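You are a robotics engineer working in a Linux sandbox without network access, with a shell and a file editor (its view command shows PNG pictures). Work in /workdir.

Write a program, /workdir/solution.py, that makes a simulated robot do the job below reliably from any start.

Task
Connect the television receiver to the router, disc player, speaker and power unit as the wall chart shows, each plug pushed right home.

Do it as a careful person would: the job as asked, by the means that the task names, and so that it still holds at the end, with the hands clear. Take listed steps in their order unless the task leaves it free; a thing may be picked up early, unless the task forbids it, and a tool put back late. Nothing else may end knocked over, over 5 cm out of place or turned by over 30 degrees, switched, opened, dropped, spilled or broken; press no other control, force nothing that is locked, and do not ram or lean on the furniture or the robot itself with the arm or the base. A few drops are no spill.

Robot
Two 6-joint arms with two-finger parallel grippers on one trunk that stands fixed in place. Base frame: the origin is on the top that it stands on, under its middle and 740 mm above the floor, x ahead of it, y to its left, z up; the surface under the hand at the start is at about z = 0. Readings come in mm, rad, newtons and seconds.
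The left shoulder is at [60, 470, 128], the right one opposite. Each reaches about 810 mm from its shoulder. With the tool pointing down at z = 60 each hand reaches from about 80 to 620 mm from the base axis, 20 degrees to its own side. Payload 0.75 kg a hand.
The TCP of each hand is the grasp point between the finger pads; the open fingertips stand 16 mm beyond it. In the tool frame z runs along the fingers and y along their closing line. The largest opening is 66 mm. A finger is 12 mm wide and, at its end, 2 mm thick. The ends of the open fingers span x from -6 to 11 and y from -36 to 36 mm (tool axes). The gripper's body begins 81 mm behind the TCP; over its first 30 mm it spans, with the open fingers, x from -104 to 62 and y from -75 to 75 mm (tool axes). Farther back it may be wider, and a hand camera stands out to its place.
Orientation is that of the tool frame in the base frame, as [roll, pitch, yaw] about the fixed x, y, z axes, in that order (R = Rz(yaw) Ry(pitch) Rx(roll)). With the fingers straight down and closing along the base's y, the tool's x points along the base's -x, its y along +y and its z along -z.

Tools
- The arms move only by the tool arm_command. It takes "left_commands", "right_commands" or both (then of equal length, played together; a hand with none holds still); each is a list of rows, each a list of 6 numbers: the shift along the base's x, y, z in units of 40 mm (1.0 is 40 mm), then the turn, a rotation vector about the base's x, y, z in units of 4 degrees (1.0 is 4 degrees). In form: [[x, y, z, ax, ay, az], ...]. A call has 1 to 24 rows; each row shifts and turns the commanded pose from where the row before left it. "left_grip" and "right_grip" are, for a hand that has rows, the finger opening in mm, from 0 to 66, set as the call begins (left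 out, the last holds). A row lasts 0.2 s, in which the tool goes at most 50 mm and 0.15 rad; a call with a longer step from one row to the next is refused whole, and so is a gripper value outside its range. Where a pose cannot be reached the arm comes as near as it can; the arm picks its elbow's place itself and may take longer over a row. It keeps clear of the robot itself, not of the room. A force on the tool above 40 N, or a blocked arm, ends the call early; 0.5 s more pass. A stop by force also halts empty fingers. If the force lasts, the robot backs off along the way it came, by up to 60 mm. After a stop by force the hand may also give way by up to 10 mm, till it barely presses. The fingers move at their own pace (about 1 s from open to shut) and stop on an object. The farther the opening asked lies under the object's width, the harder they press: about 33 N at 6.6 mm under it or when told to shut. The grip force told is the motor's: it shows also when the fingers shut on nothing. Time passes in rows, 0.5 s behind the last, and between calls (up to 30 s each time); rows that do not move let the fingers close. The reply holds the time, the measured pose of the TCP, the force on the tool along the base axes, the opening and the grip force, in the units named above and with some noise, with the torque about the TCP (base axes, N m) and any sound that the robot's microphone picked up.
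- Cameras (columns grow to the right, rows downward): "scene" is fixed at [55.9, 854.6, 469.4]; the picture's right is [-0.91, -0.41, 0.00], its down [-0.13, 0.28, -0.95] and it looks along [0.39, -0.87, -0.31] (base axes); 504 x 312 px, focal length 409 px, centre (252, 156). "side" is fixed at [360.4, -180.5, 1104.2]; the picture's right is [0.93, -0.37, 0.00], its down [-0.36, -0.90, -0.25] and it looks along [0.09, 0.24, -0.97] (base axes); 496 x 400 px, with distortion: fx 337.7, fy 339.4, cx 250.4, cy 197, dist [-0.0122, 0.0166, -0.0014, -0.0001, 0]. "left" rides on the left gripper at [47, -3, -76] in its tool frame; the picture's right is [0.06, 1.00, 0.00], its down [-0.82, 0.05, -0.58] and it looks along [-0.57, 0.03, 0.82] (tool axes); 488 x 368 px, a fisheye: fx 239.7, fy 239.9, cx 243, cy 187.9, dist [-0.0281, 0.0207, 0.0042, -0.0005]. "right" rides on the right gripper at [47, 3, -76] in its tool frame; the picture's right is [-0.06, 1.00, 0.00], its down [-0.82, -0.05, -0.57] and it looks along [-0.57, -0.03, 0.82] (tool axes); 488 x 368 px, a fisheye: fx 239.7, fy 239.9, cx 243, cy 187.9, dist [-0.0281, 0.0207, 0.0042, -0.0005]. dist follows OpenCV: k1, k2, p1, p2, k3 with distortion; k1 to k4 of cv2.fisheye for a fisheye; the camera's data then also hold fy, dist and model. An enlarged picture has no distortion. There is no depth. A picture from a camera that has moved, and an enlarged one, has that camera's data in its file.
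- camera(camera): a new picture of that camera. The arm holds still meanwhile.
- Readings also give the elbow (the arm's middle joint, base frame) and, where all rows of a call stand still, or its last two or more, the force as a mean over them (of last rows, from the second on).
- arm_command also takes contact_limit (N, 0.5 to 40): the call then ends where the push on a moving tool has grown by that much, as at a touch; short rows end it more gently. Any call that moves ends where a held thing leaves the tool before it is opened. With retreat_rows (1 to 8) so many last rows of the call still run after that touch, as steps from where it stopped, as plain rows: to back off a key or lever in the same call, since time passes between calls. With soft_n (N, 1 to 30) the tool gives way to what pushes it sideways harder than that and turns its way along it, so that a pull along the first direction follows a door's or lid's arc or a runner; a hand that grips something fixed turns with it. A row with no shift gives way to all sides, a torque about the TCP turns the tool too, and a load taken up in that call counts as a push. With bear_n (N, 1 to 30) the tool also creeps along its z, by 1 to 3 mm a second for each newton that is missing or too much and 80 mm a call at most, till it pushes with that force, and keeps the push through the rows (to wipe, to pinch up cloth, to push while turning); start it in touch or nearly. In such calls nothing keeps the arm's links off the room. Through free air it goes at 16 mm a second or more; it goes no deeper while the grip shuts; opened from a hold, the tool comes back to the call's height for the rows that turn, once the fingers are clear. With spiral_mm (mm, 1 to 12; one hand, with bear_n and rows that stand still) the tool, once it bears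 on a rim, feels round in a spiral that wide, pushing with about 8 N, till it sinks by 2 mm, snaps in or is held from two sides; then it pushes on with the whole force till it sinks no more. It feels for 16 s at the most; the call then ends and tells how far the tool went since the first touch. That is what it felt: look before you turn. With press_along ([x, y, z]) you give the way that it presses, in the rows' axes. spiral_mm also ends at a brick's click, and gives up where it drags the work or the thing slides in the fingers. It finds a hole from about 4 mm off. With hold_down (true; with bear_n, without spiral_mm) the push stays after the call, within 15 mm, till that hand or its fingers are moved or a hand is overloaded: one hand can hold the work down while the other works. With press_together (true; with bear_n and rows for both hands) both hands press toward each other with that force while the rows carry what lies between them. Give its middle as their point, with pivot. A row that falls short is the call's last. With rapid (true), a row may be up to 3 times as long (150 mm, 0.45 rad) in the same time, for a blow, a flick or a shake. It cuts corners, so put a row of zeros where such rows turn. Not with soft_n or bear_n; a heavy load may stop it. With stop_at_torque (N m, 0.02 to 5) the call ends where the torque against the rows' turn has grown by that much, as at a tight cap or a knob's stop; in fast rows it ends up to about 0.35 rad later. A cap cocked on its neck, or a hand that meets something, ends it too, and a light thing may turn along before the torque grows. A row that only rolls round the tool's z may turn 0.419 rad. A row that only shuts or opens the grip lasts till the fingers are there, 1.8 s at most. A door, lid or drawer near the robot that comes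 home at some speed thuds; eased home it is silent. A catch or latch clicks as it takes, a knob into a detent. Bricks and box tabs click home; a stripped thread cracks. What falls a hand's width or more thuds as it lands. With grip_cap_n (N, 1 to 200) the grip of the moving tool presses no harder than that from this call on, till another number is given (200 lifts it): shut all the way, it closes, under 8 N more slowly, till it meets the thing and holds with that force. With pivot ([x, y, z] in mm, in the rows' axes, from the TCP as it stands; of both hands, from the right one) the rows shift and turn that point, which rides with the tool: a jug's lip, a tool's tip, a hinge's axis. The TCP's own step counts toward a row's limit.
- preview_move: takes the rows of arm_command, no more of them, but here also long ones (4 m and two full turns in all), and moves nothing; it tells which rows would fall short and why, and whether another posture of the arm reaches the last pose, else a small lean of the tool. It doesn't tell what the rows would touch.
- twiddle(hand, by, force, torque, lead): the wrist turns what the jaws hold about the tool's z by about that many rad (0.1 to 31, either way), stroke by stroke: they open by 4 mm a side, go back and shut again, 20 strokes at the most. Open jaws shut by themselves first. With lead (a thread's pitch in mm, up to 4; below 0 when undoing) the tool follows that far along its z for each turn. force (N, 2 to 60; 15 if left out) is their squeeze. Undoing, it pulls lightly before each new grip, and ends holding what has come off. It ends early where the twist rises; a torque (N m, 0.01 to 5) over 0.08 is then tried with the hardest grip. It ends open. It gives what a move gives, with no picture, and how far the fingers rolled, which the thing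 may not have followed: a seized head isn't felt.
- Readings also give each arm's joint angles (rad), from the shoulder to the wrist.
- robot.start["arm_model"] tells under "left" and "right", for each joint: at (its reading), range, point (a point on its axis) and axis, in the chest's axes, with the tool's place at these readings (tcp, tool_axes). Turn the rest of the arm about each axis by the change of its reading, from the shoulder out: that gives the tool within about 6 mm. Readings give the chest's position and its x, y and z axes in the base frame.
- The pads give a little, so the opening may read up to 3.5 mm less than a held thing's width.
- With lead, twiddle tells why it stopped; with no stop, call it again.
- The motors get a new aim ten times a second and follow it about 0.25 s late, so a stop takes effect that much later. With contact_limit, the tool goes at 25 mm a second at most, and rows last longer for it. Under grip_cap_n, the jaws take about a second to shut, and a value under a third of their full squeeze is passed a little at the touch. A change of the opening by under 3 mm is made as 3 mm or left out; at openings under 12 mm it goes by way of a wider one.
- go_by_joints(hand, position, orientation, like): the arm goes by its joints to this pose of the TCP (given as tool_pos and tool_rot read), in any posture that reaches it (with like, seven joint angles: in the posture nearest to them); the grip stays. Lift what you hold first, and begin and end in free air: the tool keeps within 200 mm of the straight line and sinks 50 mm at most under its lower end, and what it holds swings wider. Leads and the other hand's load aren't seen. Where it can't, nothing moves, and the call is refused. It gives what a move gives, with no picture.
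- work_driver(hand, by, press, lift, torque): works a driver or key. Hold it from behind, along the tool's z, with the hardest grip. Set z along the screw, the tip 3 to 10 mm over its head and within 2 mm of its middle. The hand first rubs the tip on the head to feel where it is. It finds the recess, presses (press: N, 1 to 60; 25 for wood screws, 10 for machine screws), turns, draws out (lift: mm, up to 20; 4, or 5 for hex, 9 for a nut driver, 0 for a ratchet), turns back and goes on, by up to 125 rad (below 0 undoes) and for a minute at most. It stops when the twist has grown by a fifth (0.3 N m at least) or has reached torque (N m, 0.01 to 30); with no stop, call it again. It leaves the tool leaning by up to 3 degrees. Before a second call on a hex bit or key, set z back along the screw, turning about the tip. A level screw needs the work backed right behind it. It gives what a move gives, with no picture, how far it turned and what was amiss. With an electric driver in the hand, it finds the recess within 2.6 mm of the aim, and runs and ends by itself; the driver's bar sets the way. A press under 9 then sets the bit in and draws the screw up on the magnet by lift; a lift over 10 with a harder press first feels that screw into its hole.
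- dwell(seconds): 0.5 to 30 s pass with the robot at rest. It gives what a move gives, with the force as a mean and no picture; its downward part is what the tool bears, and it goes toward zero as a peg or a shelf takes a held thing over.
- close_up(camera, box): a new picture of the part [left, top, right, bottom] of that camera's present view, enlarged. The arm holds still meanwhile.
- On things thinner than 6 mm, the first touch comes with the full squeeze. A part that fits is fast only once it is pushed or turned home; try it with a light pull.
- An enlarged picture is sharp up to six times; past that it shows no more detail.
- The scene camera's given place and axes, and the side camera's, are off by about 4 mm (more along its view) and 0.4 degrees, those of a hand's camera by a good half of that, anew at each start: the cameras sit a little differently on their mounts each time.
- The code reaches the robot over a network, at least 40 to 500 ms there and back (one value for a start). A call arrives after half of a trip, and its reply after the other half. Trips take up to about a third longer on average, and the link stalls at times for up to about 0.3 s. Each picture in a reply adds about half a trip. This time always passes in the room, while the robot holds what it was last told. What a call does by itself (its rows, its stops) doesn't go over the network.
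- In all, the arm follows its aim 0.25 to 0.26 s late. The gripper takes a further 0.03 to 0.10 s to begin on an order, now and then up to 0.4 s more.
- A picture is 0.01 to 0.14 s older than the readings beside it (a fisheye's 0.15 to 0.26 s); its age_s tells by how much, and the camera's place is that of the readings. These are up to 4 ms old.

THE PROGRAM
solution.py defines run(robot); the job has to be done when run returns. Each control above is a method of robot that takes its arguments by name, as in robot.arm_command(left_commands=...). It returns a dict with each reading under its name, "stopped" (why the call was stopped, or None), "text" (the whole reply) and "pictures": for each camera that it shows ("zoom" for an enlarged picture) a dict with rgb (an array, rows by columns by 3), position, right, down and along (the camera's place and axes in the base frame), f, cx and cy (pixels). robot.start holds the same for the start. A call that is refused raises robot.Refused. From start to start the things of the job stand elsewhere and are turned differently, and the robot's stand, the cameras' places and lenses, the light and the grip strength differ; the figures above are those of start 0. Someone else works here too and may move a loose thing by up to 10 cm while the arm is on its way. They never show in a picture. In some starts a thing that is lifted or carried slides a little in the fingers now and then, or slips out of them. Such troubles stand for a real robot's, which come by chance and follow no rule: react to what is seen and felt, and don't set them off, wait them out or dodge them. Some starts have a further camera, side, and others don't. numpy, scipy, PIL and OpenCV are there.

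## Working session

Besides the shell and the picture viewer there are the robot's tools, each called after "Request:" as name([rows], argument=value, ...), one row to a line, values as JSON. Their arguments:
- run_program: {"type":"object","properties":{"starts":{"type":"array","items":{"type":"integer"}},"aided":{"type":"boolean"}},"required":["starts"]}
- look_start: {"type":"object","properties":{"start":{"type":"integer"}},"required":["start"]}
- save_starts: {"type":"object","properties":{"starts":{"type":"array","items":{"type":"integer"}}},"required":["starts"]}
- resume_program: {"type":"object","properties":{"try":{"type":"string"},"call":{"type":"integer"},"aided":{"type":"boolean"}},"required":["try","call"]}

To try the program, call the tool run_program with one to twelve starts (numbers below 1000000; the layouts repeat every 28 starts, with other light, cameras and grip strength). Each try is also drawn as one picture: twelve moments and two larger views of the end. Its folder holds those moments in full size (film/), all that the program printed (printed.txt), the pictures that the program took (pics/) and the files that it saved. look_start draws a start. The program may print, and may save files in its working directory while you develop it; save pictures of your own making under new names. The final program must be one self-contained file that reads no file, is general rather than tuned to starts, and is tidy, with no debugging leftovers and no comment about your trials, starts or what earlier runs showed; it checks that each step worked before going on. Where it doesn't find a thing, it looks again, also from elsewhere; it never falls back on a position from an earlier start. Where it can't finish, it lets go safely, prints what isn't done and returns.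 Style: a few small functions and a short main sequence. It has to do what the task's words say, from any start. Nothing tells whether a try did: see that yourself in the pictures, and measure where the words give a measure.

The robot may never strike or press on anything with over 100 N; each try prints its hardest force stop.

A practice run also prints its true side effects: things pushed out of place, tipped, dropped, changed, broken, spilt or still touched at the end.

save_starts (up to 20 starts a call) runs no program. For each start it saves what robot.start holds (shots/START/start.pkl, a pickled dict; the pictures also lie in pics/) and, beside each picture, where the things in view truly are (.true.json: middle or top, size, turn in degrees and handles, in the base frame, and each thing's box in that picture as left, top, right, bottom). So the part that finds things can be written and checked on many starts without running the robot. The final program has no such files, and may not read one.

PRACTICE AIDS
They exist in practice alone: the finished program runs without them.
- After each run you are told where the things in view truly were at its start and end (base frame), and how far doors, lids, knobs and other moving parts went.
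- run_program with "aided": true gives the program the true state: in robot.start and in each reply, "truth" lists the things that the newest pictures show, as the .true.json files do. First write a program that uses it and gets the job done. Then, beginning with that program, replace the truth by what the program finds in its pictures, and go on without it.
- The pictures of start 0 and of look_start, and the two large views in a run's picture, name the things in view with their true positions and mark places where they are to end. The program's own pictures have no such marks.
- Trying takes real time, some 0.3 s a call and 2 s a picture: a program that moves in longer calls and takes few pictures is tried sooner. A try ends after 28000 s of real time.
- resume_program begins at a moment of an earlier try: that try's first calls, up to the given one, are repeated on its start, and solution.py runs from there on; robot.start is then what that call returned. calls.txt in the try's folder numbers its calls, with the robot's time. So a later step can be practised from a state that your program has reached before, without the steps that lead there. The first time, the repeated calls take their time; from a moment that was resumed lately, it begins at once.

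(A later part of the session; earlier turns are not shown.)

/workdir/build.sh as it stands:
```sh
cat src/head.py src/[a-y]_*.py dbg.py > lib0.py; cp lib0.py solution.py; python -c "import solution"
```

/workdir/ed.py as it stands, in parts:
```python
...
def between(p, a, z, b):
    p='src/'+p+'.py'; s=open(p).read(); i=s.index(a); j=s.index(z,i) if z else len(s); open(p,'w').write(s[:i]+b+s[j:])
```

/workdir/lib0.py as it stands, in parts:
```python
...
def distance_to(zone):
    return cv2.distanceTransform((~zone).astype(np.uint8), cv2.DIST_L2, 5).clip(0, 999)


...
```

```bash
cd /workdir; cat src/j_job.py dbg.py; cat sm.py; cat ed.py
```

```text
# ---------------------------------------------------------------- the job

def lay_out(arms, lead):
    """Lays a loose lead out by itself on its own side; an upper one goes well back."""
    room = arms[0].room
    x, y = room.front("receiver")[:2, 3]
    arm = arms[0 if room.between(lead)[1] > y else 1]
    back, outmost, inward = (440, 260, 0) if lead.name in UPPER else (310, 290, 125)
    berth = shift(x - back, arm.outward * (np.clip(280 + y * arm.outward, 225, outmost) - inward))
    for _ in range(3):
        bend, front = find_bend(arms, arm, lead, berth[1, 3] - 40 * arm.outward)
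        DEBUG("  bend", lead.name, SHOW(bend), front)
        if front < berth[0, 3] + LOOP + 50 and norm(gap(bend, berth)[:2]) < 50:
            return
        carry(arm, bend, berth)


def place_plug(arms, lead, wanted, home, misses):
    """Takes one loose plug of a lead to a wanted socket, or else to a better place on the table.

    It goes only part of the way where it would drag its fellow along. After a miss it is taken another way.
    """
    room = arms[0].room
    plugs = find_plugs(arms, lead, [socket for socket in lead.sockets if socket in home])
    plug, socket, fellow, side = next_move(room, lead, plugs, wanted)
    places = spare_places(room, lead, fellow, side)
    direct = apart(room.socket(*socket), fellow) < 310 and choose(
        arms, insertions(arms, lead, plug, socket), misses // 2)
    plan = direct or choose(arms, relays(arms, lead, plug, places), misses // 2)
    if plan is None:
        raise Trouble(f"there is no way to grip the {lead.name} plug")
    arm, *grasp = plan
    DEBUG(" PLAN", lead.name, socket, arm.side, grasp, plug[:2, 3].round(), round(heading(plug)), round(apart(room.socket(*socket), fellow)))
    held, good, covered = grip_plug(arm, lead, plug, *grasp)
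    try:
        lift(arm, held, covered)
        if not (direct and good):
            DEBUG("relay", lead.name, "crowded" if direct else "reach")
            return lay_down(arm, lead, held, places)
        snapped = insert(arm, lead, socket, held)
    except Trouble:
        if arm.holding:
            arm.move(lifted(room, arm.pose, held), step=10)
            lay_down(arm, lead, held, places)
        raise
    home[socket] = snapped
    check(arms, lead, socket, home)


def check(arms, lead, socket, home):
    """Makes sure of a plug that has been put in, and notes how it sits."""
    snapped, home[socket] = home[socket], False
    home[socket] = make_sure(arms, lead, socket, snapped)
    if home[socket] is None:
        del home[socket]


def attempt(step, arms, *arguments):
    """Does a step; tells whether it worked, and frees the hands if not."""
    try:
        step(arms, *arguments)
        return True
    except Trouble as trouble:
        print("trouble:", trouble)
    for arm in arms:
        with contextlib.suppress(Trouble):
            withdraw(arm)
    return False


def connect(arms, lead, home):
    """Works on a lead till both its sockets hold a plug, or it has been tried often enough."""
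    misses = 0
    for _ in range(10):
        wanted = [socket for socket in lead.sockets if socket not in home]
        SNAP("connect", lead.name, home)
        if not wanted or misses == 4:
            return
        misses = 0 if attempt(place_plug, arms, lead, wanted, home, misses) else misses + 1
        for socket in wanted if misses else ():
            attempt(find_again, arms, socket)


def work(arms, home):
    """Connects what is still loose, then looks at every plug once more."""
    leads = {name: Lead(name) for name in LEADS}
    for tidied, group in ((UPPER + LOWER, LOWER), (UPPER, UPPER)):
        for name in tidied:
            if not home.keys() & WIRING[name]:
                attempt(lay_out, arms, leads[name])
        for name in group:
            connect(arms, leads[name], home)
    for socket in sorted(home, key=lambda socket: arms[0].room.socket(*socket)[1, 3]):
        attempt(check, arms, next(lead for lead in leads.values() if socket in lead.sockets), socket, home)


def undone(home):
    return [(name, *socket) for name in WIRING for socket in WIRING[name] if not home.get(socket)]


def run(robot):
    room = Room()
    arms = [Arm(robot, side, room) for side in ("left", "right")]
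    home = {}       # for each socket that holds its plug: whether that is right home
    attempt(check_cameras, arms)
    if any(attempt(find_devices, arms) for _ in range(3)):
        for _ in range(3):
            if undone(home):
                work(arms, home)
    for arm in arms:
        attempt(lambda _: park(arm), arms)
    for name, device, label in undone(home):
        print(f"not done: the {name} plug isn't home in {label} of the {device}")


import pickle, time
np.set_printoptions(suppress=True, linewidth=200, precision=2)
STATE = {'truth': None, 'log': [], 'lines': [], 'calls': 0, 'things': {}}
def DEBUG(*a):
    line = ' '.join(map(str, a)); STATE['lines'].append(f"{STATE['calls']:4d} {line}")
    if line.startswith('not done'): print0(line)
print0 = print
def print(*a): DEBUG(*a)
def SHOW(T): return np.round(gap(np.eye(4), T) * [1, 1, 1, 57.3, 57.3, 57.3], 1)
def LOG(tag, name, view, *more):
    lens = dict(view.lens); lens['rgb'] = cv2.imencode('.jpg', lens['rgb'], [1, 96])[1]
    STATE['log'].append((tag, name, lens, STATE['calls'], *more))
def TRUE(lead, pose):
    ts = [t for t in STATE['truth'] or [] if t['name'] == lead.name + ' plug']
    if not ts: return ''
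    c = apply(pose, [lead.tip / 2 - 20, 0, 0])
    t = min(ts, key=lambda t: norm(np.array(t['centre']) - c))
    return f"| true-est {np.round(np.array(t['centre']) - c, 1)} yaw {(t['yaw'] + 90 - heading(pose) + 180) % 360 - 180:.0f} tilt {t['tilt']} vs {np.degrees(np.arccos(pose[2, 0])):.0f} at {t['centre']} {t.get('foot_top_z')}"
class Proxy:
    def __init__(self, robot): self.robot = robot; self.start = robot.start
    def __getattr__(self, name):
        f = getattr(self.robot, name)
        if not callable(f) or isinstance(f, type): return f
        def call(**k):
            r = f(**k); STATE['calls'] += 1; self.last = r['text']
            t = r.get('truth')
            if t is not None: STATE['truth'] = t['things'] if isinstance(t, dict) else t
            for l in r['text'].split('\n') if name != 'preview_move' else ():
                if l.startswith('heard') and 'snap' not in l or 'short' in l or 'stopped' in l: DEBUG('!', l[:200])
            return r
        return call
ARMS = []
_init = Arm.__init__
def _init2(self, *a): _init(self, *a); ARMS.append(self)
Arm.__init__ = _init2
def SNAP(tag, *args):
    room = ARMS[0].room
    STATE.setdefault('snaps', {})[STATE['calls'], tag] = pickle.dumps((room.mean, room.cov, [(a.aim, a.sag, a.joints, a.opening) for a in ARMS], args))
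class Fake:
    def __init__(s, start): s.start = start
def RESUME(robot, run, call, tag):
    start, snaps = pickle.load(open(f'/workdir/runs/{run}/snaps.pkl', 'rb'))
    room = Room(); room.mean, room.cov, states, args = pickle.loads(snaps[call, tag])
    arms = [Arm(Fake(start), side, room) for side in ('left', 'right')]
    for a, s in zip(arms, states): a.aim, a.sag, a.joints, a.opening = s; a.robot = robot; a.reply = robot.start
    STATE['calls'] = call; STATE['start'] = start
    return arms, args
run0 = run
def run(robot):
    t = time.process_time()
    try: run0(Proxy(robot))
    finally:
        print0('troubles', sum('trouble' in l for l in STATE['lines']), 'relays', sum('relay' in l for l in STATE['lines']), 'calls', STATE['calls'], 'cpu', round(time.process_time() - t))
        pickle.dump((STATE.get('start', robot.start), STATE.get('snaps')), open('snaps.pkl', 'wb')); pickle.dump(STATE['log'], open('log.pkl', 'wb')); open('trace.txt', 'w').write('\n'.join(STATE['lines']) + '\n')
"""sm.py RUN_START...: one line for each plug"""
import sys,re,glob
for run in sys.argv[1:]:
    r,_,st=run.partition('_')
    for d in sorted(glob.glob(f'runs/{int(r):03d}_start{st or "*"}')):
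        out=[]; print('==',d[5:]); cur=''; last=None
        for l in open(d+'/trace.txt'):
            n,_,t=l.strip().partition(' '); t=t.strip()
            if last and not t.startswith('push'): cur+=last; last=None
            if t.startswith('PLAN'):
                if cur: print(cur)
                m=re.match(r"PLAN (\w+) \('(\w+).*'\) (\w+) \[(.*?)\] \[(.*?)\] (\S+)",t)
                cur=f"{n} {m[1][:3]}>{m[2][:3]} {m[3][0]}{m[4].replace(' ','')} @{','.join(x.rstrip('.') for x in m[5].split())},{m[6]}"
            elif t.startswith('push'):
                m=re.match(r'push (\S+) \[\s*(\S+)',t); last=f" F{m[1]}:{float(m[2]):.0f}{'S' if 'SNAP' in t else ''}"
            elif t.startswith('standing'): v=t.split()[-1]; cur+=' out'+(v if v=='None' else f'{float(v):.1f}')
            elif t.startswith('gripped'): cur+=' '+t[8:].replace(' good','').strip()
            elif not l[5:].startswith(' '): cur+=f' [{n} {t[:70]}]'
        print(cur)
def sub(p, a, b):
    p='src/'+p+'.py'; s=open(p).read(); assert s.count(a)==1, (p, a, s.count(a)); open(p,'w').write(s.replace(a,b))
def between(p, a, z, b):
    p='src/'+p+'.py'; s=open(p).read(); i=s.index(a); j=s.index(z,i) if z else len(s); open(p,'w').write(s[:i]+b+s[j:])
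```

```bash
cd /workdir; ls -lt *.py | head -8; cat q.py | head -60; diff -r src_v045 src
```

```text
-rw-r--r-- 1 agent agent   658 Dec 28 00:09 t9.py
-rw-r--r-- 1 agent agent 78496 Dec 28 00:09 solution.py
-rw-r--r-- 1 agent agent 78496 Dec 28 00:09 lib0.py
-rw-r--r-- 1 agent agent 77617 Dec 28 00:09 lib_prev.py
-rw-r--r-- 1 agent agent  2870 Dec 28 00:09 e_tmp.py
-rw-r--r-- 1 agent agent  1446 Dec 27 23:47 fing3.py
-rw-r--r-- 1 agent agent   877 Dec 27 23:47 fing2.py
-rw-r--r-- 1 agent agent  1270 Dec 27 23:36 dn2.py
from sl import *
ims=[]
for s in (0,1,9,13):
    st=pickle.load(open(f'shots/{s}/start.pkl','rb'))
    for side in('left',):
        p=st['pictures'][side]; im=(255*(p['rgb'][:,:,::-1]/255.)**.6).astype(np.uint8).copy()
        v=View(p); tool=frame(Rotation.from_euler('xyz',st[side+'_tool_rot']).as_matrix(),st[side+'_tool_pos'])
        M=inv(tool)@v.pose; print(s,M[:3,3].round(1),p['f'],p['cx'],p['cy'])
        im=cv2.resize(im[120:300,120:370],None,None,2.6,2.6,cv2.INTER_CUBIC)
        for x in(-6,6):
            for y in(-35,-33,33,35):
                u,w=v.project(apply(inv(M),[x,y,16])); cv2.circle(im,(int((u+.5-120)*2.6),int((w+.5-120)*2.6)),2,(255,0,255),-1)
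        ims.append(im)
cv2.imwrite('v/a.png',mont(ims,2))
diff -r src_v045/d_plugs.py src/d_plugs.py
131c131,134
<         merit = 0.7 * distance_to(plugs) - table[..., 0] - 8 * np.clip(20 - distance_to(others), 0, None)
---
>         both = cv2.connectedComponents(plugs.astype(np.uint8))[0] > 2
>         from_plugs, from_others = distance_to(plugs), distance_to(others)
>         merit = ((2.5 if both else 0.7) * from_plugs - table[..., 0]
>                  - 8 * np.clip(20 - from_others, 0, None) - 8 * np.clip(80 - from_plugs, 0, None))
diff -r src_v045/f_arm.py src/f_arm.py
68c68
<         self.opening = reply[self.side + "_opening"]
---
>         self.opening, self.force = reply[self.side + "_opening"], reply[self.side + "_ft_force"]
193,195c193,205
<     def relax(self):
<         """Stops pushing."""
<         self.play([self.joints + self.sag] * 2)
---
>     def relax(self, bearing=0):
>         """Stops pushing, but for a force (N) with which the tool bears downward."""
>         self.play([self.joints + self.sag - bearing * self.forward(self.joints)[1][2] / STIFFNESS] * 2)
> 
>     def touch_down(self, pose):
>         """Lowers the tool to a pose, and on till it rests lightly on the table."""
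>         free = self.force[2]
>         for depth in range(-2, 9, 2):
>             self.move(shift(z=-depth) @ pose, step=4, free=False)
>             if self.force[2] > free + 6:
>                 break
>         DEBUG("  touch", depth, free, self.force[2], round(self.pose[2, 3], 1))
>         self.relax(6)
diff -r src_v045/h_plan.py src/h_plan.py
133c133
< def arc(arm, bend, ahead):
---
> def arc(arm, bend, ahead, lean=0):
138c138,139
<                        heading(bend) - 90 * arm.outward) for angle in np.radians(np.arange(0, 91, 15))]
---
>                        heading(bend) - 90 * arm.outward, lean * np.cos(angle))
>              for angle in np.radians(np.arange(0, 91, 15))]
diff -r src_v045/i_hand.py src/i_hand.py
107,108c107,113
<     (pinch, *up), (laid, *down) = arc(arm, bend, 0.4 * LOOP), arc(arm, berth, LOOP)
<     way = [*up, *down[::-1], shift(z=5) @ laid]
---
>     laid, *down = arc(arm, berth, LOOP)
>     for lean in (0, -12, -24):
>         pinch, *up = arc(arm, bend, 0.4 * LOOP, lean)
>         if arm.permits([shift(z=70) @ pinch, pinch, *up]):
>             break
>     else:
>         raise Trouble(f"the {arm.side} arm can't take up a lead at {bend[:2, 3].round()}")
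110,114c115,116
<     if arm.route([pinch, *way]) is None:
<         raise Trouble(f"the {arm.side} arm can't carry a lead from {bend[:2, 3].round()}")
<     arm.move(shift(z=15) @ pinch, step=12)
<     arm.move(shift(z=-1) @ pinch, step=4, free=False)
<     arm.relax()
---
>     arm.move(shift(z=12) @ pinch, step=12)
>     arm.touch_down(pinch)
116c118
<     DEBUG("  pinched", arm.opening, SHOW(inv(pinch) @ arm.pose), arm.reply[arm.side + "_ft_force"])
---
>     DEBUG("  pinched", lean, arm.opening, SHOW(inv(pinch) @ arm.pose), arm.force)
118c120,121
<         arm.move(*way, step=14, free=False)
---
>         arm.move(*up, *down[::-1], shift(z=5) @ laid, step=14, free=False)
>         DEBUG("  carried", arm.opening)
```

```bash
cd /workdir; cat t9.py; cat > e_tmp.py <<'E'
from ed import *
between('d_plugs', "        both = cv2.connectedComponents", "        points = table[own]", '''        splayed = plugs.any() and norm(np.ptp(table[plugs], axis=0)) > 220
        from_plugs, from_others = distance_to(plugs), distance_to(others)
        merit = ((2.5 if splayed else 0.7) * from_plugs - table[..., 0]
                 - 8 * np.clip(20 - from_others, 0, None) - 8 * np.clip(80 - from_plugs, 0, None))
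''')
E
python e_tmp.py; sh build.sh; python t9.py
```

```text
import lib0, lib_prev, glob, re
from lib0 import *
from sl import load
print=print0
n=0
for d in sorted(glob.glob('runs/045_*')):
    L={l[3]:l for l in load(d[5:].replace('start','')) if l[0]=='table'}
    x,y=pickle.loads(list(pickle.load(open(d+'/snaps.pkl','rb'))[1].values())[0])[0][36:38]
    for t in open(d+'/trace.txt'):
        if ' bend ' in t:
            c,_,name=t.split()[:3]; l=L[int(c)]; v=View(l[2]); area=(round(x)-520,round(x),round(y)-520,round(y)+430)
            a,b=(m.Lead(name).bend(v,l[4],area)[0] for m in (lib_prev,lib0)); n+=1
            if norm(gap(a,b)[:2])>12: print(d[5:],c,name,SHOW(a)[[0,1,5]],SHOW(b)[[0,1,5]])
print(n)
045_start14 74 power [206.7  73.  -38.7] [ 399.4  119.1 -118.3]
045_start14 85 power [205.5  78.3 -36.1] [ 417.4   78.6 -164.6]
045_start14 96 power [199.5  82.8 -46. ] [ 410.8   86.6 -167. ]
79
```

Request:
run_program(starts=[52,80,14,17,18,19,20,21,22,26,27])

```text
start 52: the program ran to its end; ended at 1077 s after 631 calls; force stops 0; side effects: none; picture: runs/047_start52/film.png
truly, at the start (base frame, mm): network lead middle [290.0, 25.0, 4.0]; network plug middle [397.0, 93.0, 7.0], turned -82.0 degrees; network plug middle [412.0, -10.0, 7.0], turned -82.0 degrees; video lead middle [195.0, 52.0, 3.0]; video plug middle [298.0, 125.0, 6.0], turned -79.0 degrees; video plug middle [317.0, 22.0, 6.0], turned -79.0 degrees; audio lead middle [177.0, -202.0, 3.0]; audio plug middle [285.0, -135.0, 6.0], turned -83.0 degrees; audio plug middle [299.0, -239.0, 6.0], turned -83.0 degrees; power lead middle [306.0, -103.0, 5.0]; power plug middle [430.0, -115.0, 7.0], turned -120.0 degrees; power plug middle [377.0, -205.0, 7.0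], turned -120.0 degrees; speaker middle [574.0, -292.0, 85.0], turned -90.0 degrees; disc player middle [574.0, 138.0, 43.0], turned -90.0 degrees; receiver middle [574.0, -95.0, 45.0], turned -90.0 degrees; router middle [574.0, 262.0, 80.0], turned -90.0 degrees
truly, at the end (base frame, mm): network lead middle [387.0, 139.0, 22.0]; network plug middle [485.0, 262.0, 45.0], turned -89.0 degrees; network plug middle [486.0, 17.0, 45.0], turned -91.0 degrees; video lead middle [377.0, 17.0, 22.0]; video plug middle [484.0, 97.0, 45.0], turned -89.0 degrees; video plug middle [484.0, -73.0, 45.0], turned -90.0 degrees; audio lead middle [377.0, -206.0, 23.0]; audio plug middle [487.0, -118.0, 45.0], turned -90.0 degrees; audio plug middle [487.0, -292.0, 45.0], turned -90.0 degrees; power lead middle [378.0, -295.0, 23.0]; power plug middle [484.0, -208.0, 45.0], turned -90.0 degrees; power plug middle [483.0, -382.0, 45.0], turned -90.0 degrees; copper-ended battery middle [295.0, 375.0, 13.0], turned -90.0 degrees; copper-ended battery middle [340.0, 375.0, 13.0], turned -90.0 degrees; battery rest middle [355.0, 375.0, 9.0], turned -90.0 degrees; battery lid middle [405.0, 375.0, 18.0], turned -90.0 degrees
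troubles 0 relays 4 calls 631 cpu 45

start 80: the program ran to its end; ended at 1048 s after 599 calls; force stops 0; side effects: none; picture: runs/047_start80/film.png
truly, at the start (base frame, mm): network lead middle [290.0, 25.0, 4.0]; network plug middle [397.0, 93.0, 7.0], turned -82.0 degrees; network plug middle [412.0, -10.0, 7.0], turned -82.0 degrees; video lead middle [195.0, 52.0, 3.0]; video plug middle [298.0, 125.0, 6.0], turned -79.0 degrees; video plug middle [317.0, 22.0, 6.0], turned -79.0 degrees; audio lead middle [177.0, -202.0, 3.0]; audio plug middle [285.0, -135.0, 6.0], turned -83.0 degrees; audio plug middle [299.0, -239.0, 6.0], turned -83.0 degrees; power lead middle [306.0, -103.0, 5.0]; power plug middle [430.0, -115.0, 7.0], turned -120.0 degrees; power plug middle [377.0, -205.0, 7.0], turned -120.0 degrees; speaker middle [574.0, -292.0, 85.0], turned -90.0 degrees; disc player middle [574.0, 138.0, 43.0], turned -90.0 degrees; router middle [574.0, 262.0, 80.0], turned -90.0 degrees; power unit middle [574.0, -382.0, 45.0], turned -90.0 degrees
truly, at the end (base frame, mm): network lead middle [388.0, 139.0, 22.0]; network plug middle [486.0, 261.0, 45.0], turned -89.0 degrees; network plug middle [486.0, 18.0, 45.0], turned -91.0 degrees; video lead middle [377.0, 18.0, 21.0]; video plug middle [484.0, 98.0, 45.0], turned -90.0 degrees; video plug middle [484.0, -73.0, 45.0], turned -91.0 degrees; audio lead middle [377.0, -205.0, 23.0]; audio plug middle [487.0, -117.0, 45.0], turned -90.0 degrees; audio plug middle [486.0, -292.0, 45.0], turned -90.0 degrees; power lead middle [378.0, -296.0, 23.0]; power plug middle [484.0, -208.0, 45.0], turned -89.0 degrees; power plug middle [485.0, -382.0, 45.0], turned -90.0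 degrees; copper-ended battery middle [340.0, 375.0, 13.0], turned -90.0 degrees; battery rest middle [355.0, 375.0, 9.0], turned -90.0 degrees; battery lid middle [405.0, 375.0, 18.0], turned -90.0 degrees; handset back shell middle [253.0, 560.0, 10.0], turned -90.0 degrees
troubles 0 relays 2 calls 599 cpu 40

start 14: the program ran to its end; ended at 992 s after 616 calls; force stops 0; side effects: none; picture: runs/047_start14/film.png
truly, at the start (base frame, mm): network lead middle [271.0, 72.0, 4.0]; network plug middle [371.0, 153.0, 7.0], turned -72.0 degrees; network plug middle [394.0, 57.0, 7.0], turned -74.0 degrees; video lead middle [266.0, 327.0, 3.0]; video plug middle [385.0, 364.0, 6.0], turned -97.0 degrees; video plug middle [372.0, 261.0, 6.0], turned -97.0 degrees; audio lead middle [250.0, -188.0, 3.0]; audio plug middle [377.0, -186.0, 6.0], turned -113.0 degrees; audio plug middle [336.0, -282.0, 6.0], turned -113.0 degrees; power lead middle [264.0, -31.0, 4.0]; power plug middle [388.0, -7.0, 7.0], turned -104.0 degrees; power plug middle [363.0, -108.0, 7.0], turned -104.0 degrees; speaker middle [574.0, -192.0, 85.0], turned -90.0 degrees; receiver middle [574.0, 5.0, 45.0], turned -90.0 degrees; disc player middle [574.0, 238.0, 43.0], turned -90.0 degrees; power unit middle [563.0, -287.0, 45.0], turned -91.0 degrees
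truly, at the end (base frame, mm): network lead middle [388.0, 239.0, 21.0]; network plug middle [486.0, 362.0, 44.0], turned -90.0 degrees; network plug middle [486.0, 118.0, 45.0], turned -91.0 degrees; video lead middle [377.0, 113.0, 22.0]; video plug middle [484.0, 198.0, 45.0], turned -90.0 degrees; video plug middle [484.0, 28.0, 45.0], turned -90.0 degrees; audio lead middle [377.0, -106.0, 23.0]; audio plug middle [486.0, -17.0, 45.0], turned -90.0 degrees; audio plug middle [487.0, -192.0, 45.0], turned -90.0 degrees; power lead middle [380.0, -198.0, 35.0]; power plug middle [485.0, -107.0, 45.0], turned -92.0 degrees; power plug middle [484.0, -289.0, 45.0], turned 90.0 degrees; copper-ended battery middle [295.0, 475.0, 13.0], turned -90.0 degrees; copper-ended battery middle [340.0, 475.0, 13.0], turned -90.0 degrees; battery rest middle [355.0, 475.0, 9.0], turned -90.0 degrees; battery lid middle [405.0, 475.0, 18.0], turned -90.0 degrees
troubles 1 relays 4 calls 616 cpu 46

start 17: the program ran to its end; ended at 1034 s after 620 calls; force stops 0; side effects: none; picture: runs/047_start17/film.png
truly, at the start (base frame, mm): network lead middle [193.0, 57.0, 3.0]; network plug middle [303.0, 119.0, 7.0], turned -85.0 degrees; network plug middle [313.0, 16.0, 7.0], turned -85.0 degrees; video lead middle [194.0, 304.0, 3.0]; video plug middle [317.0, 278.0, 6.0], turned -127.0 degrees; video plug middle [254.0, 194.0, 6.0], turned -127.0 degrees; audio lead middle [265.0, -248.0, 3.0]; audio plug middle [377.0, -188.0, 6.0], turned -86.0 degrees; audio plug middle [385.0, -292.0, 6.0], turned -86.0 degrees; power lead middle [205.0, -72.0, 3.0]; power plug middle [318.0, -17.0, 7.0], turned -89.0 degrees; power plug middle [321.0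, -122.0, 7.0], turned -89.0 degrees; speaker middle [524.0, -242.0, 85.0], turned -90.0 degrees; disc player middle [524.0, 188.0, 43.0], turned -90.0 degrees; router middle [492.0, 317.0, 80.0], turned -86.0 degrees; receiver middle [524.0, -45.0, 45.0], turned -90.0 degrees
truly, at the end (base frame, mm): network lead middle [338.0, 190.0, 22.0]; network plug middle [435.0, 317.0, 44.0], turned -87.0 degrees; network plug middle [436.0, 68.0, 45.0], turned -90.0 degrees; video lead middle [327.0, 63.0, 22.0]; video plug middle [434.0, 147.0, 45.0], turned -90.0 degrees; video plug middle [434.0, -22.0, 45.0], turned -90.0 degrees; audio lead middle [327.0, -155.0, 24.0]; audio plug middle [437.0, -68.0, 45.0], turned -89.0 degrees; audio plug middle [437.0, -242.0, 45.0], turned -90.0 degrees; power lead middle [327.0, -243.0, 22.0]; power plug middle [434.0, -158.0, 45.0], turned -89.0 degrees; power plug middle [435.0, -332.0, 45.0], turned -90.0 degrees; copper-ended battery middle [290.0, 425.0, 13.0], turned -90.0 degrees; copper-ended battery middle [245.0, 425.0, 13.0], turned -90.0 degrees; battery lid middle [355.0, 425.0, 18.0], turned -90.0 degrees; battery rest middle [305.0, 425.0, 9.0], turned -90.0 degrees
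troubles 2 relays 3 calls 620 cpu 41

start 18: the program ran to its end; ended at 931 s after 558 calls; force stops 0; side effects: none; picture: runs/047_start18/film.png
truly, at the start (base frame, mm): network lead middle [211.0, 58.0, 3.0]; network plug middle [336.0, 81.0, 7.0], turned -104.0 degrees; network plug middle [311.0, -20.0, 7.0], turned -104.0 degrees; video lead middle [320.0, 361.0, 3.0]; video plug middle [441.0, 394.0, 6.0], turned -99.0 degrees; video plug middle [424.0, 292.0, 6.0], turned -99.0 degrees; audio lead middle [241.0, -201.0, 3.0]; audio plug middle [366.0, -171.0, 6.0], turned -95.0 degrees; audio plug middle [347.0, -270.0, 6.0], turned -100.0 degrees; power lead middle [310.0, -193.0, 4.0]; power plug middle [377.0, -87.0, 7.0], turned -57.0 degrees; power plug middle [434.0, -173.0, 7.0], turned -59.0 degrees; disc player middle [574.0, 238.0, 43.0], turned -90.0 degrees; router middle [574.0, 362.0, 80.0], turned -90.0 degrees; copper-ended battery middle [340.0, 475.0, 13.0], turned -90.0 degrees; battery lid middle [405.0, 475.0, 18.0], turned -90.0 degrees
truly, at the end (base frame, mm): network lead middle [387.0, 241.0, 22.0]; network plug middle [486.0, 362.0, 44.0], turned -90.0 degrees; network plug middle [485.0, 118.0, 45.0], turned -92.0 degrees; video lead middle [376.0, 113.0, 22.0]; video plug middle [483.0, 197.0, 45.0], turned -90.0 degrees; video plug middle [484.0, 27.0, 45.0], turned -90.0 degrees; audio lead middle [377.0, -106.0, 23.0]; audio plug middle [487.0, -18.0, 45.0], turned -90.0 degrees; audio plug middle [487.0, -192.0, 45.0], turned -90.0 degrees; power lead middle [377.0, -193.0, 22.0]; power plug middle [485.0, -108.0, 45.0], turned -90.0 degrees; power plug middle [484.0, -282.0, 45.0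], turned -90.0 degrees; copper-ended battery middle [295.0, 475.0, 13.0], turned -90.0 degrees; copper-ended battery middle [340.0, 475.0, 13.0], turned -90.0 degrees; battery rest middle [355.0, 475.0, 9.0], turned -90.0 degrees; battery lid middle [405.0, 475.0, 18.0], turned -90.0 degrees
troubles 0 relays 2 calls 558 cpu 38

start 19: the program ran to its end; ended at 933 s after 592 calls; force stops 0; side effects: none; picture: runs/047_start19/film.png
truly, at the start (base frame, mm): network lead middle [292.0, 63.0, 3.0]; network plug middle [367.0, 165.0, 7.0], turned -61.0 degrees; network plug middle [418.0, 75.0, 7.0], turned -60.0 degrees; video lead middle [301.0, 305.0, 3.0]; video plug middle [391.0, 392.0, 6.0], turned -71.0 degrees; video plug middle [426.0, 294.0, 6.0], turned -71.0 degrees; audio lead middle [231.0, -124.0, 3.0]; audio plug middle [337.0, -52.0, 6.0], turned -80.0 degrees; audio plug middle [355.0, -155.0, 6.0], turned -80.0 degrees; power lead middle [325.0, -120.0, 4.0]; power plug middle [436.0, -55.0, 7.0], turned -88.0 degrees; power plug middle [440.0, -159.0, 7.0], turned -88.0 degrees; disc player middle [574.0, 238.0, 43.0], turned -90.0 degrees; receiver middle [574.0, 5.0, 45.0], turned -90.0 degrees; speaker middle [574.0, -192.0, 85.0], turned -90.0 degrees; router middle [574.0, 362.0, 80.0], turned -90.0 degrees
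truly, at the end (base frame, mm): network lead middle [388.0, 239.0, 22.0]; network plug middle [486.0, 362.0, 45.0], turned -90.0 degrees; network plug middle [486.0, 118.0, 45.0], turned -90.0 degrees; video lead middle [377.0, 113.0, 22.0]; video plug middle [484.0, 197.0, 45.0], turned -90.0 degrees; video plug middle [484.0, 27.0, 45.0], turned -90.0 degrees; audio lead middle [377.0, -106.0, 22.0]; audio plug middle [487.0, -18.0, 45.0], turned -90.0 degrees; audio plug middle [486.0, -192.0, 45.0], turned -90.0 degrees; power lead middle [377.0, -198.0, 22.0]; power plug middle [484.0, -107.0, 45.0], turned -91.0 degrees; power plug middle [481.0, -299.0, 45.0], turned -104.0 degrees; copper-ended battery middle [295.0, 475.0, 13.0], turned -90.0 degrees; copper-ended battery middle [340.0, 475.0, 13.0], turned -90.0 degrees; battery rest middle [355.0, 475.0, 9.0], turned -90.0 degrees; battery lid middle [405.0, 475.0, 18.0], turned -90.0 degrees
troubles 0 relays 2 calls 592 cpu 41

start 20: the program ran to its end; ended at 991 s after 598 calls; force stops 0; side effects: none; picture: runs/047_start20/film.png
truly, at the start (base frame, mm): network lead middle [316.0, 135.0, 3.0]; network plug middle [431.0, 188.0, 7.0], turned -89.0 degrees; network plug middle [432.0, 84.0, 7.0], turned -89.0 degrees; video lead middle [249.0, 239.0, 3.0]; video plug middle [330.0, 334.0, 6.0], turned -65.0 degrees; video plug middle [374.0, 240.0, 6.0], turned -65.0 degrees; audio lead middle [257.0, -214.0, 3.0]; audio plug middle [380.0, -179.0, 6.0], turned -98.0 degrees; audio plug middle [365.0, -282.0, 6.0], turned -98.0 degrees; power lead middle [326.0, -24.0, 3.0]; power plug middle [451.0, -14.0, 7.0], turned -110.0 degrees; power plug middle [415.0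, -112.0, 7.0], turned -110.0 degrees; speaker middle [574.0, -192.0, 85.0], turned -90.0 degrees; receiver middle [574.0, 5.0, 45.0], turned -90.0 degrees; power unit middle [552.0, -287.0, 45.0], turned -92.0 degrees; disc player middle [574.0, 238.0, 43.0], turned -90.0 degrees
truly, at the end (base frame, mm): network lead middle [388.0, 241.0, 22.0]; network plug middle [484.0, 367.0, 45.0], turned -88.0 degrees; network plug middle [485.0, 118.0, 45.0], turned -90.0 degrees; video lead middle [376.0, 113.0, 22.0]; video plug middle [483.0, 197.0, 45.0], turned -90.0 degrees; video plug middle [484.0, 28.0, 45.0], turned -90.0 degrees; audio lead middle [377.0, -105.0, 23.0]; audio plug middle [487.0, -17.0, 45.0], turned -91.0 degrees; audio plug middle [486.0, -192.0, 45.0], turned -90.0 degrees; power lead middle [377.0, -193.0, 22.0]; power plug middle [485.0, -107.0, 45.0], turned -90.0 degrees; power plug middle [484.0, -285.0, 45.0], turned -92.0 degrees; copper-ended battery middle [295.0, 475.0, 13.0], turned -90.0 degrees; copper-ended battery middle [340.0, 475.0, 13.0], turned -90.0 degrees; battery rest middle [355.0, 475.0, 9.0], turned -90.0 degrees; battery lid middle [405.0, 475.0, 18.0], turned -90.0 degrees
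troubles 0 relays 2 calls 598 cpu 41

start 21: the program ran to its end; ended at 929 s after 581 calls; force stops 0; side effects: none; picture: runs/047_start21/film.png
truly, at the start (base frame, mm): network lead middle [320.0, 136.0, 3.0]; network plug middle [433.0, 194.0, 7.0], turned -87.0 degrees; network plug middle [439.0, 90.0, 7.0], turned -87.0 degrees; video lead middle [271.0, 355.0, 3.0]; video plug middle [392.0, 388.0, 6.0], turned -99.0 degrees; video plug middle [375.0, 286.0, 6.0], turned -99.0 degrees; audio lead middle [307.0, -241.0, 3.0]; audio plug middle [389.0, -143.0, 6.0], turned -64.0 degrees; audio plug middle [434.0, -237.0, 6.0], turned -64.0 degrees; power lead middle [294.0, -52.0, 3.0]; power plug middle [394.0, 24.0, 7.0], turned -77.0 degrees; power plug middle [417.0, -78.0, 7.0], turned -77.0 degrees; speaker middle [574.0, -192.0, 85.0], turned -90.0 degrees; receiver middle [574.0, 5.0, 45.0], turned -90.0 degrees; disc player middle [574.0, 238.0, 43.0], turned -90.0 degrees; router middle [544.0, 373.0, 80.0], turned -86.0 degrees
truly, at the end (base frame, mm): network lead middle [387.0, 241.0, 22.0]; network plug middle [484.0, 368.0, 45.0], turned -86.0 degrees; network plug middle [485.0, 118.0, 45.0], turned -91.0 degrees; video lead middle [376.0, 113.0, 23.0]; video plug middle [484.0, 197.0, 45.0], turned -90.0 degrees; video plug middle [484.0, 27.0, 45.0], turned -90.0 degrees; audio lead middle [377.0, -105.0, 23.0]; audio plug middle [487.0, -18.0, 45.0], turned -90.0 degrees; audio plug middle [487.0, -192.0, 45.0], turned -90.0 degrees; power lead middle [378.0, -199.0, 22.0]; power plug middle [485.0, -108.0, 45.0], turned -90.0 degrees; power plug middle [484.0, -292.0, 45.0], turned -90.0 degrees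; copper-ended battery middle [295.0, 475.0, 13.0], turned -90.0 degrees; copper-ended battery middle [340.0, 475.0, 13.0], turned -90.0 degrees; battery rest middle [355.0, 475.0, 9.0], turned -90.0 degrees; battery lid middle [405.0, 475.0, 18.0], turned -90.0 degrees
troubles 1 relays 2 calls 581 cpu 40

start 22: the program ran to its end; ended at 1010 s after 580 calls; force stops 0; side effects: none; picture: runs/047_start22/film.png
truly, at the start (base frame, mm): network lead middle [301.0, 108.0, 3.0]; network plug middle [407.0, 178.0, 7.0], turned -81.0 degrees; network plug middle [424.0, 75.0, 7.0], turned -81.0 degrees; video lead middle [234.0, 316.0, 3.0]; video plug middle [358.0, 333.0, 6.0], turned -107.0 degrees; video plug middle [329.0, 234.0, 6.0], turned -107.0 degrees; audio lead middle [224.0, -189.0, 3.0]; audio plug middle [349.0, -164.0, 6.0], turned -103.0 degrees; audio plug middle [327.0, -265.0, 6.0], turned -103.0 degrees; power lead middle [280.0, -27.0, 3.0]; power plug middle [401.0, 8.0, 7.0], turned -99.0 degrees; power plug middle [385.0, -95.0, 7.0], turned -99.0 degrees; speaker middle [574.0, -192.0, 85.0], turned -90.0 degrees; receiver middle [574.0, 5.0, 45.0], turned -90.0 degrees; disc player middle [574.0, 238.0, 43.0], turned -90.0 degrees; power unit middle [563.0, -283.0, 45.0], turned -90.0 degrees
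truly, at the end (base frame, mm): network lead middle [388.0, 240.0, 22.0]; network plug middle [486.0, 362.0, 45.0], turned -90.0 degrees; network plug middle [486.0, 118.0, 45.0], turned -90.0 degrees; video lead middle [376.0, 113.0, 23.0]; video plug middle [483.0, 197.0, 45.0], turned -90.0 degrees; video plug middle [484.0, 28.0, 45.0], turned -90.0 degrees; audio lead middle [378.0, -106.0, 23.0]; audio plug middle [487.0, -17.0, 45.0], turned -90.0 degrees; audio plug middle [487.0, -192.0, 45.0], turned -90.0 degrees; power lead middle [377.0, -195.0, 23.0]; power plug middle [484.0, -108.0, 45.0], turned -90.0 degrees; power plug middle [484.0, -283.0, 45.0], turned -88.0 degrees; copper-ended battery middle [295.0, 475.0, 13.0], turned -90.0 degrees; copper-ended battery middle [340.0, 475.0, 13.0], turned -90.0 degrees; battery rest middle [355.0, 475.0, 9.0], turned -90.0 degrees; battery lid middle [405.0, 475.0, 18.0], turned -90.0 degrees
troubles 0 relays 2 calls 580 cpu 41

start 26: the program ran to its end; ended at 999 s after 557 calls; force stops 0; side effects: none; picture: runs/047_start26/film.png
truly, at the start (base frame, mm): network lead middle [303.0, 133.0, 3.0]; network plug middle [428.0, 173.0, 7.0], turned -91.0 degrees; network plug middle [409.0, 76.0, 7.0], turned -97.0 degrees; video lead middle [294.0, 270.0, 3.0]; video plug middle [398.0, 338.0, 6.0], turned -76.0 degrees; video plug middle [415.0, 240.0, 6.0], turned -86.0 degrees; audio lead middle [293.0, -239.0, 3.0]; audio plug middle [402.0, -174.0, 6.0], turned -84.0 degrees; audio plug middle [414.0, -277.0, 6.0], turned -84.0 degrees; power lead middle [295.0, -86.0, 3.0]; power plug middle [410.0, -36.0, 7.0], turned -91.0 degrees; power plug middle [408.0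, -140.0, 7.0], turned -91.0 degrees; speaker middle [574.0, -192.0, 85.0], turned -90.0 degrees; receiver middle [574.0, 5.0, 45.0], turned -90.0 degrees; disc player middle [574.0, 238.0, 43.0], turned -90.0 degrees; power unit middle [563.0, -285.0, 45.0], turned -91.0 degrees
truly, at the end (base frame, mm): network lead middle [387.0, 241.0, 22.0]; network plug middle [486.0, 361.0, 45.0], turned -89.0 degrees; network plug middle [485.0, 118.0, 45.0], turned -92.0 degrees; video lead middle [376.0, 113.0, 21.0]; video plug middle [483.0, 197.0, 45.0], turned -90.0 degrees; video plug middle [484.0, 28.0, 44.0], turned -92.0 degrees; audio lead middle [376.0, -105.0, 23.0]; audio plug middle [487.0, -18.0, 44.0], turned -90.0 degrees; audio plug middle [485.0, -192.0, 45.0], turned -90.0 degrees; power lead middle [374.0, -192.0, 23.0]; power plug middle [485.0, -108.0, 45.0], turned -90.0 degrees; power plug middle [478.0, -283.0, 45.0], turned -91.0 degrees; copper-ended battery middle [295.0, 475.0, 13.0], turned -90.0 degrees; copper-ended battery middle [340.0, 475.0, 13.0], turned -90.0 degrees; battery rest middle [355.0, 475.0, 9.0], turned -90.0 degrees; battery lid middle [405.0, 475.0, 18.0], turned -90.0 degrees
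troubles 0 relays 2 calls 557 cpu 40

start 27: the program ran to its end; ended at 998 s after 603 calls; force stops 0; side effects: none; picture: runs/047_start27/film.png
truly, at the start (base frame, mm): network lead middle [309.0, 80.0, 5.0]; network plug middle [407.0, 162.0, 7.0], turned -74.0 degrees; network plug middle [434.0, 62.0, 7.0], turned -74.0 degrees; video lead middle [251.0, 235.0, 3.0]; video plug middle [325.0, 337.0, 6.0], turned -60.0 degrees; video plug middle [376.0, 246.0, 6.0], turned -60.0 degrees; audio lead middle [255.0, -219.0, 3.0]; audio plug middle [379.0, -190.0, 6.0], turned -101.0 degrees; audio plug middle [359.0, -292.0, 6.0], turned -101.0 degrees; power lead middle [301.0, -1.0, 3.0]; power plug middle [425.0, -20.0, 7.0], turned -121.0 degrees; power plug middle [368.0, -107.0, 7.0], turned -124.0 degrees; speaker middle [574.0, -192.0, 85.0], turned -90.0 degrees; disc player middle [574.0, 238.0, 43.0], turned -90.0 degrees; router middle [574.0, 362.0, 80.0], turned -90.0 degrees; receiver middle [574.0, 5.0, 45.0], turned -90.0 degrees
truly, at the end (base frame, mm): network lead middle [389.0, 241.0, 22.0]; network plug middle [486.0, 362.0, 45.0], turned -90.0 degrees; network plug middle [486.0, 118.0, 45.0], turned -90.0 degrees; video lead middle [376.0, 113.0, 22.0]; video plug middle [483.0, 197.0, 45.0], turned -90.0 degrees; video plug middle [484.0, 28.0, 45.0], turned -90.0 degrees; audio lead middle [377.0, -106.0, 23.0]; audio plug middle [486.0, -17.0, 45.0], turned -90.0 degrees; audio plug middle [487.0, -192.0, 45.0], turned -90.0 degrees; power lead middle [376.0, -195.0, 22.0]; power plug middle [483.0, -107.0, 45.0], turned -90.0 degrees; power plug middle [482.0, -293.0, 45.0], turned -97.0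 degrees; copper-ended battery middle [295.0, 475.0, 13.0], turned -90.0 degrees; copper-ended battery middle [340.0, 475.0, 13.0], turned -90.0 degrees; battery rest middle [355.0, 475.0, 9.0], turned -90.0 degrees; battery lid middle [405.0, 475.0, 18.0], turned -90.0 degrees
troubles 0 relays 2 calls 603 cpu 42
```

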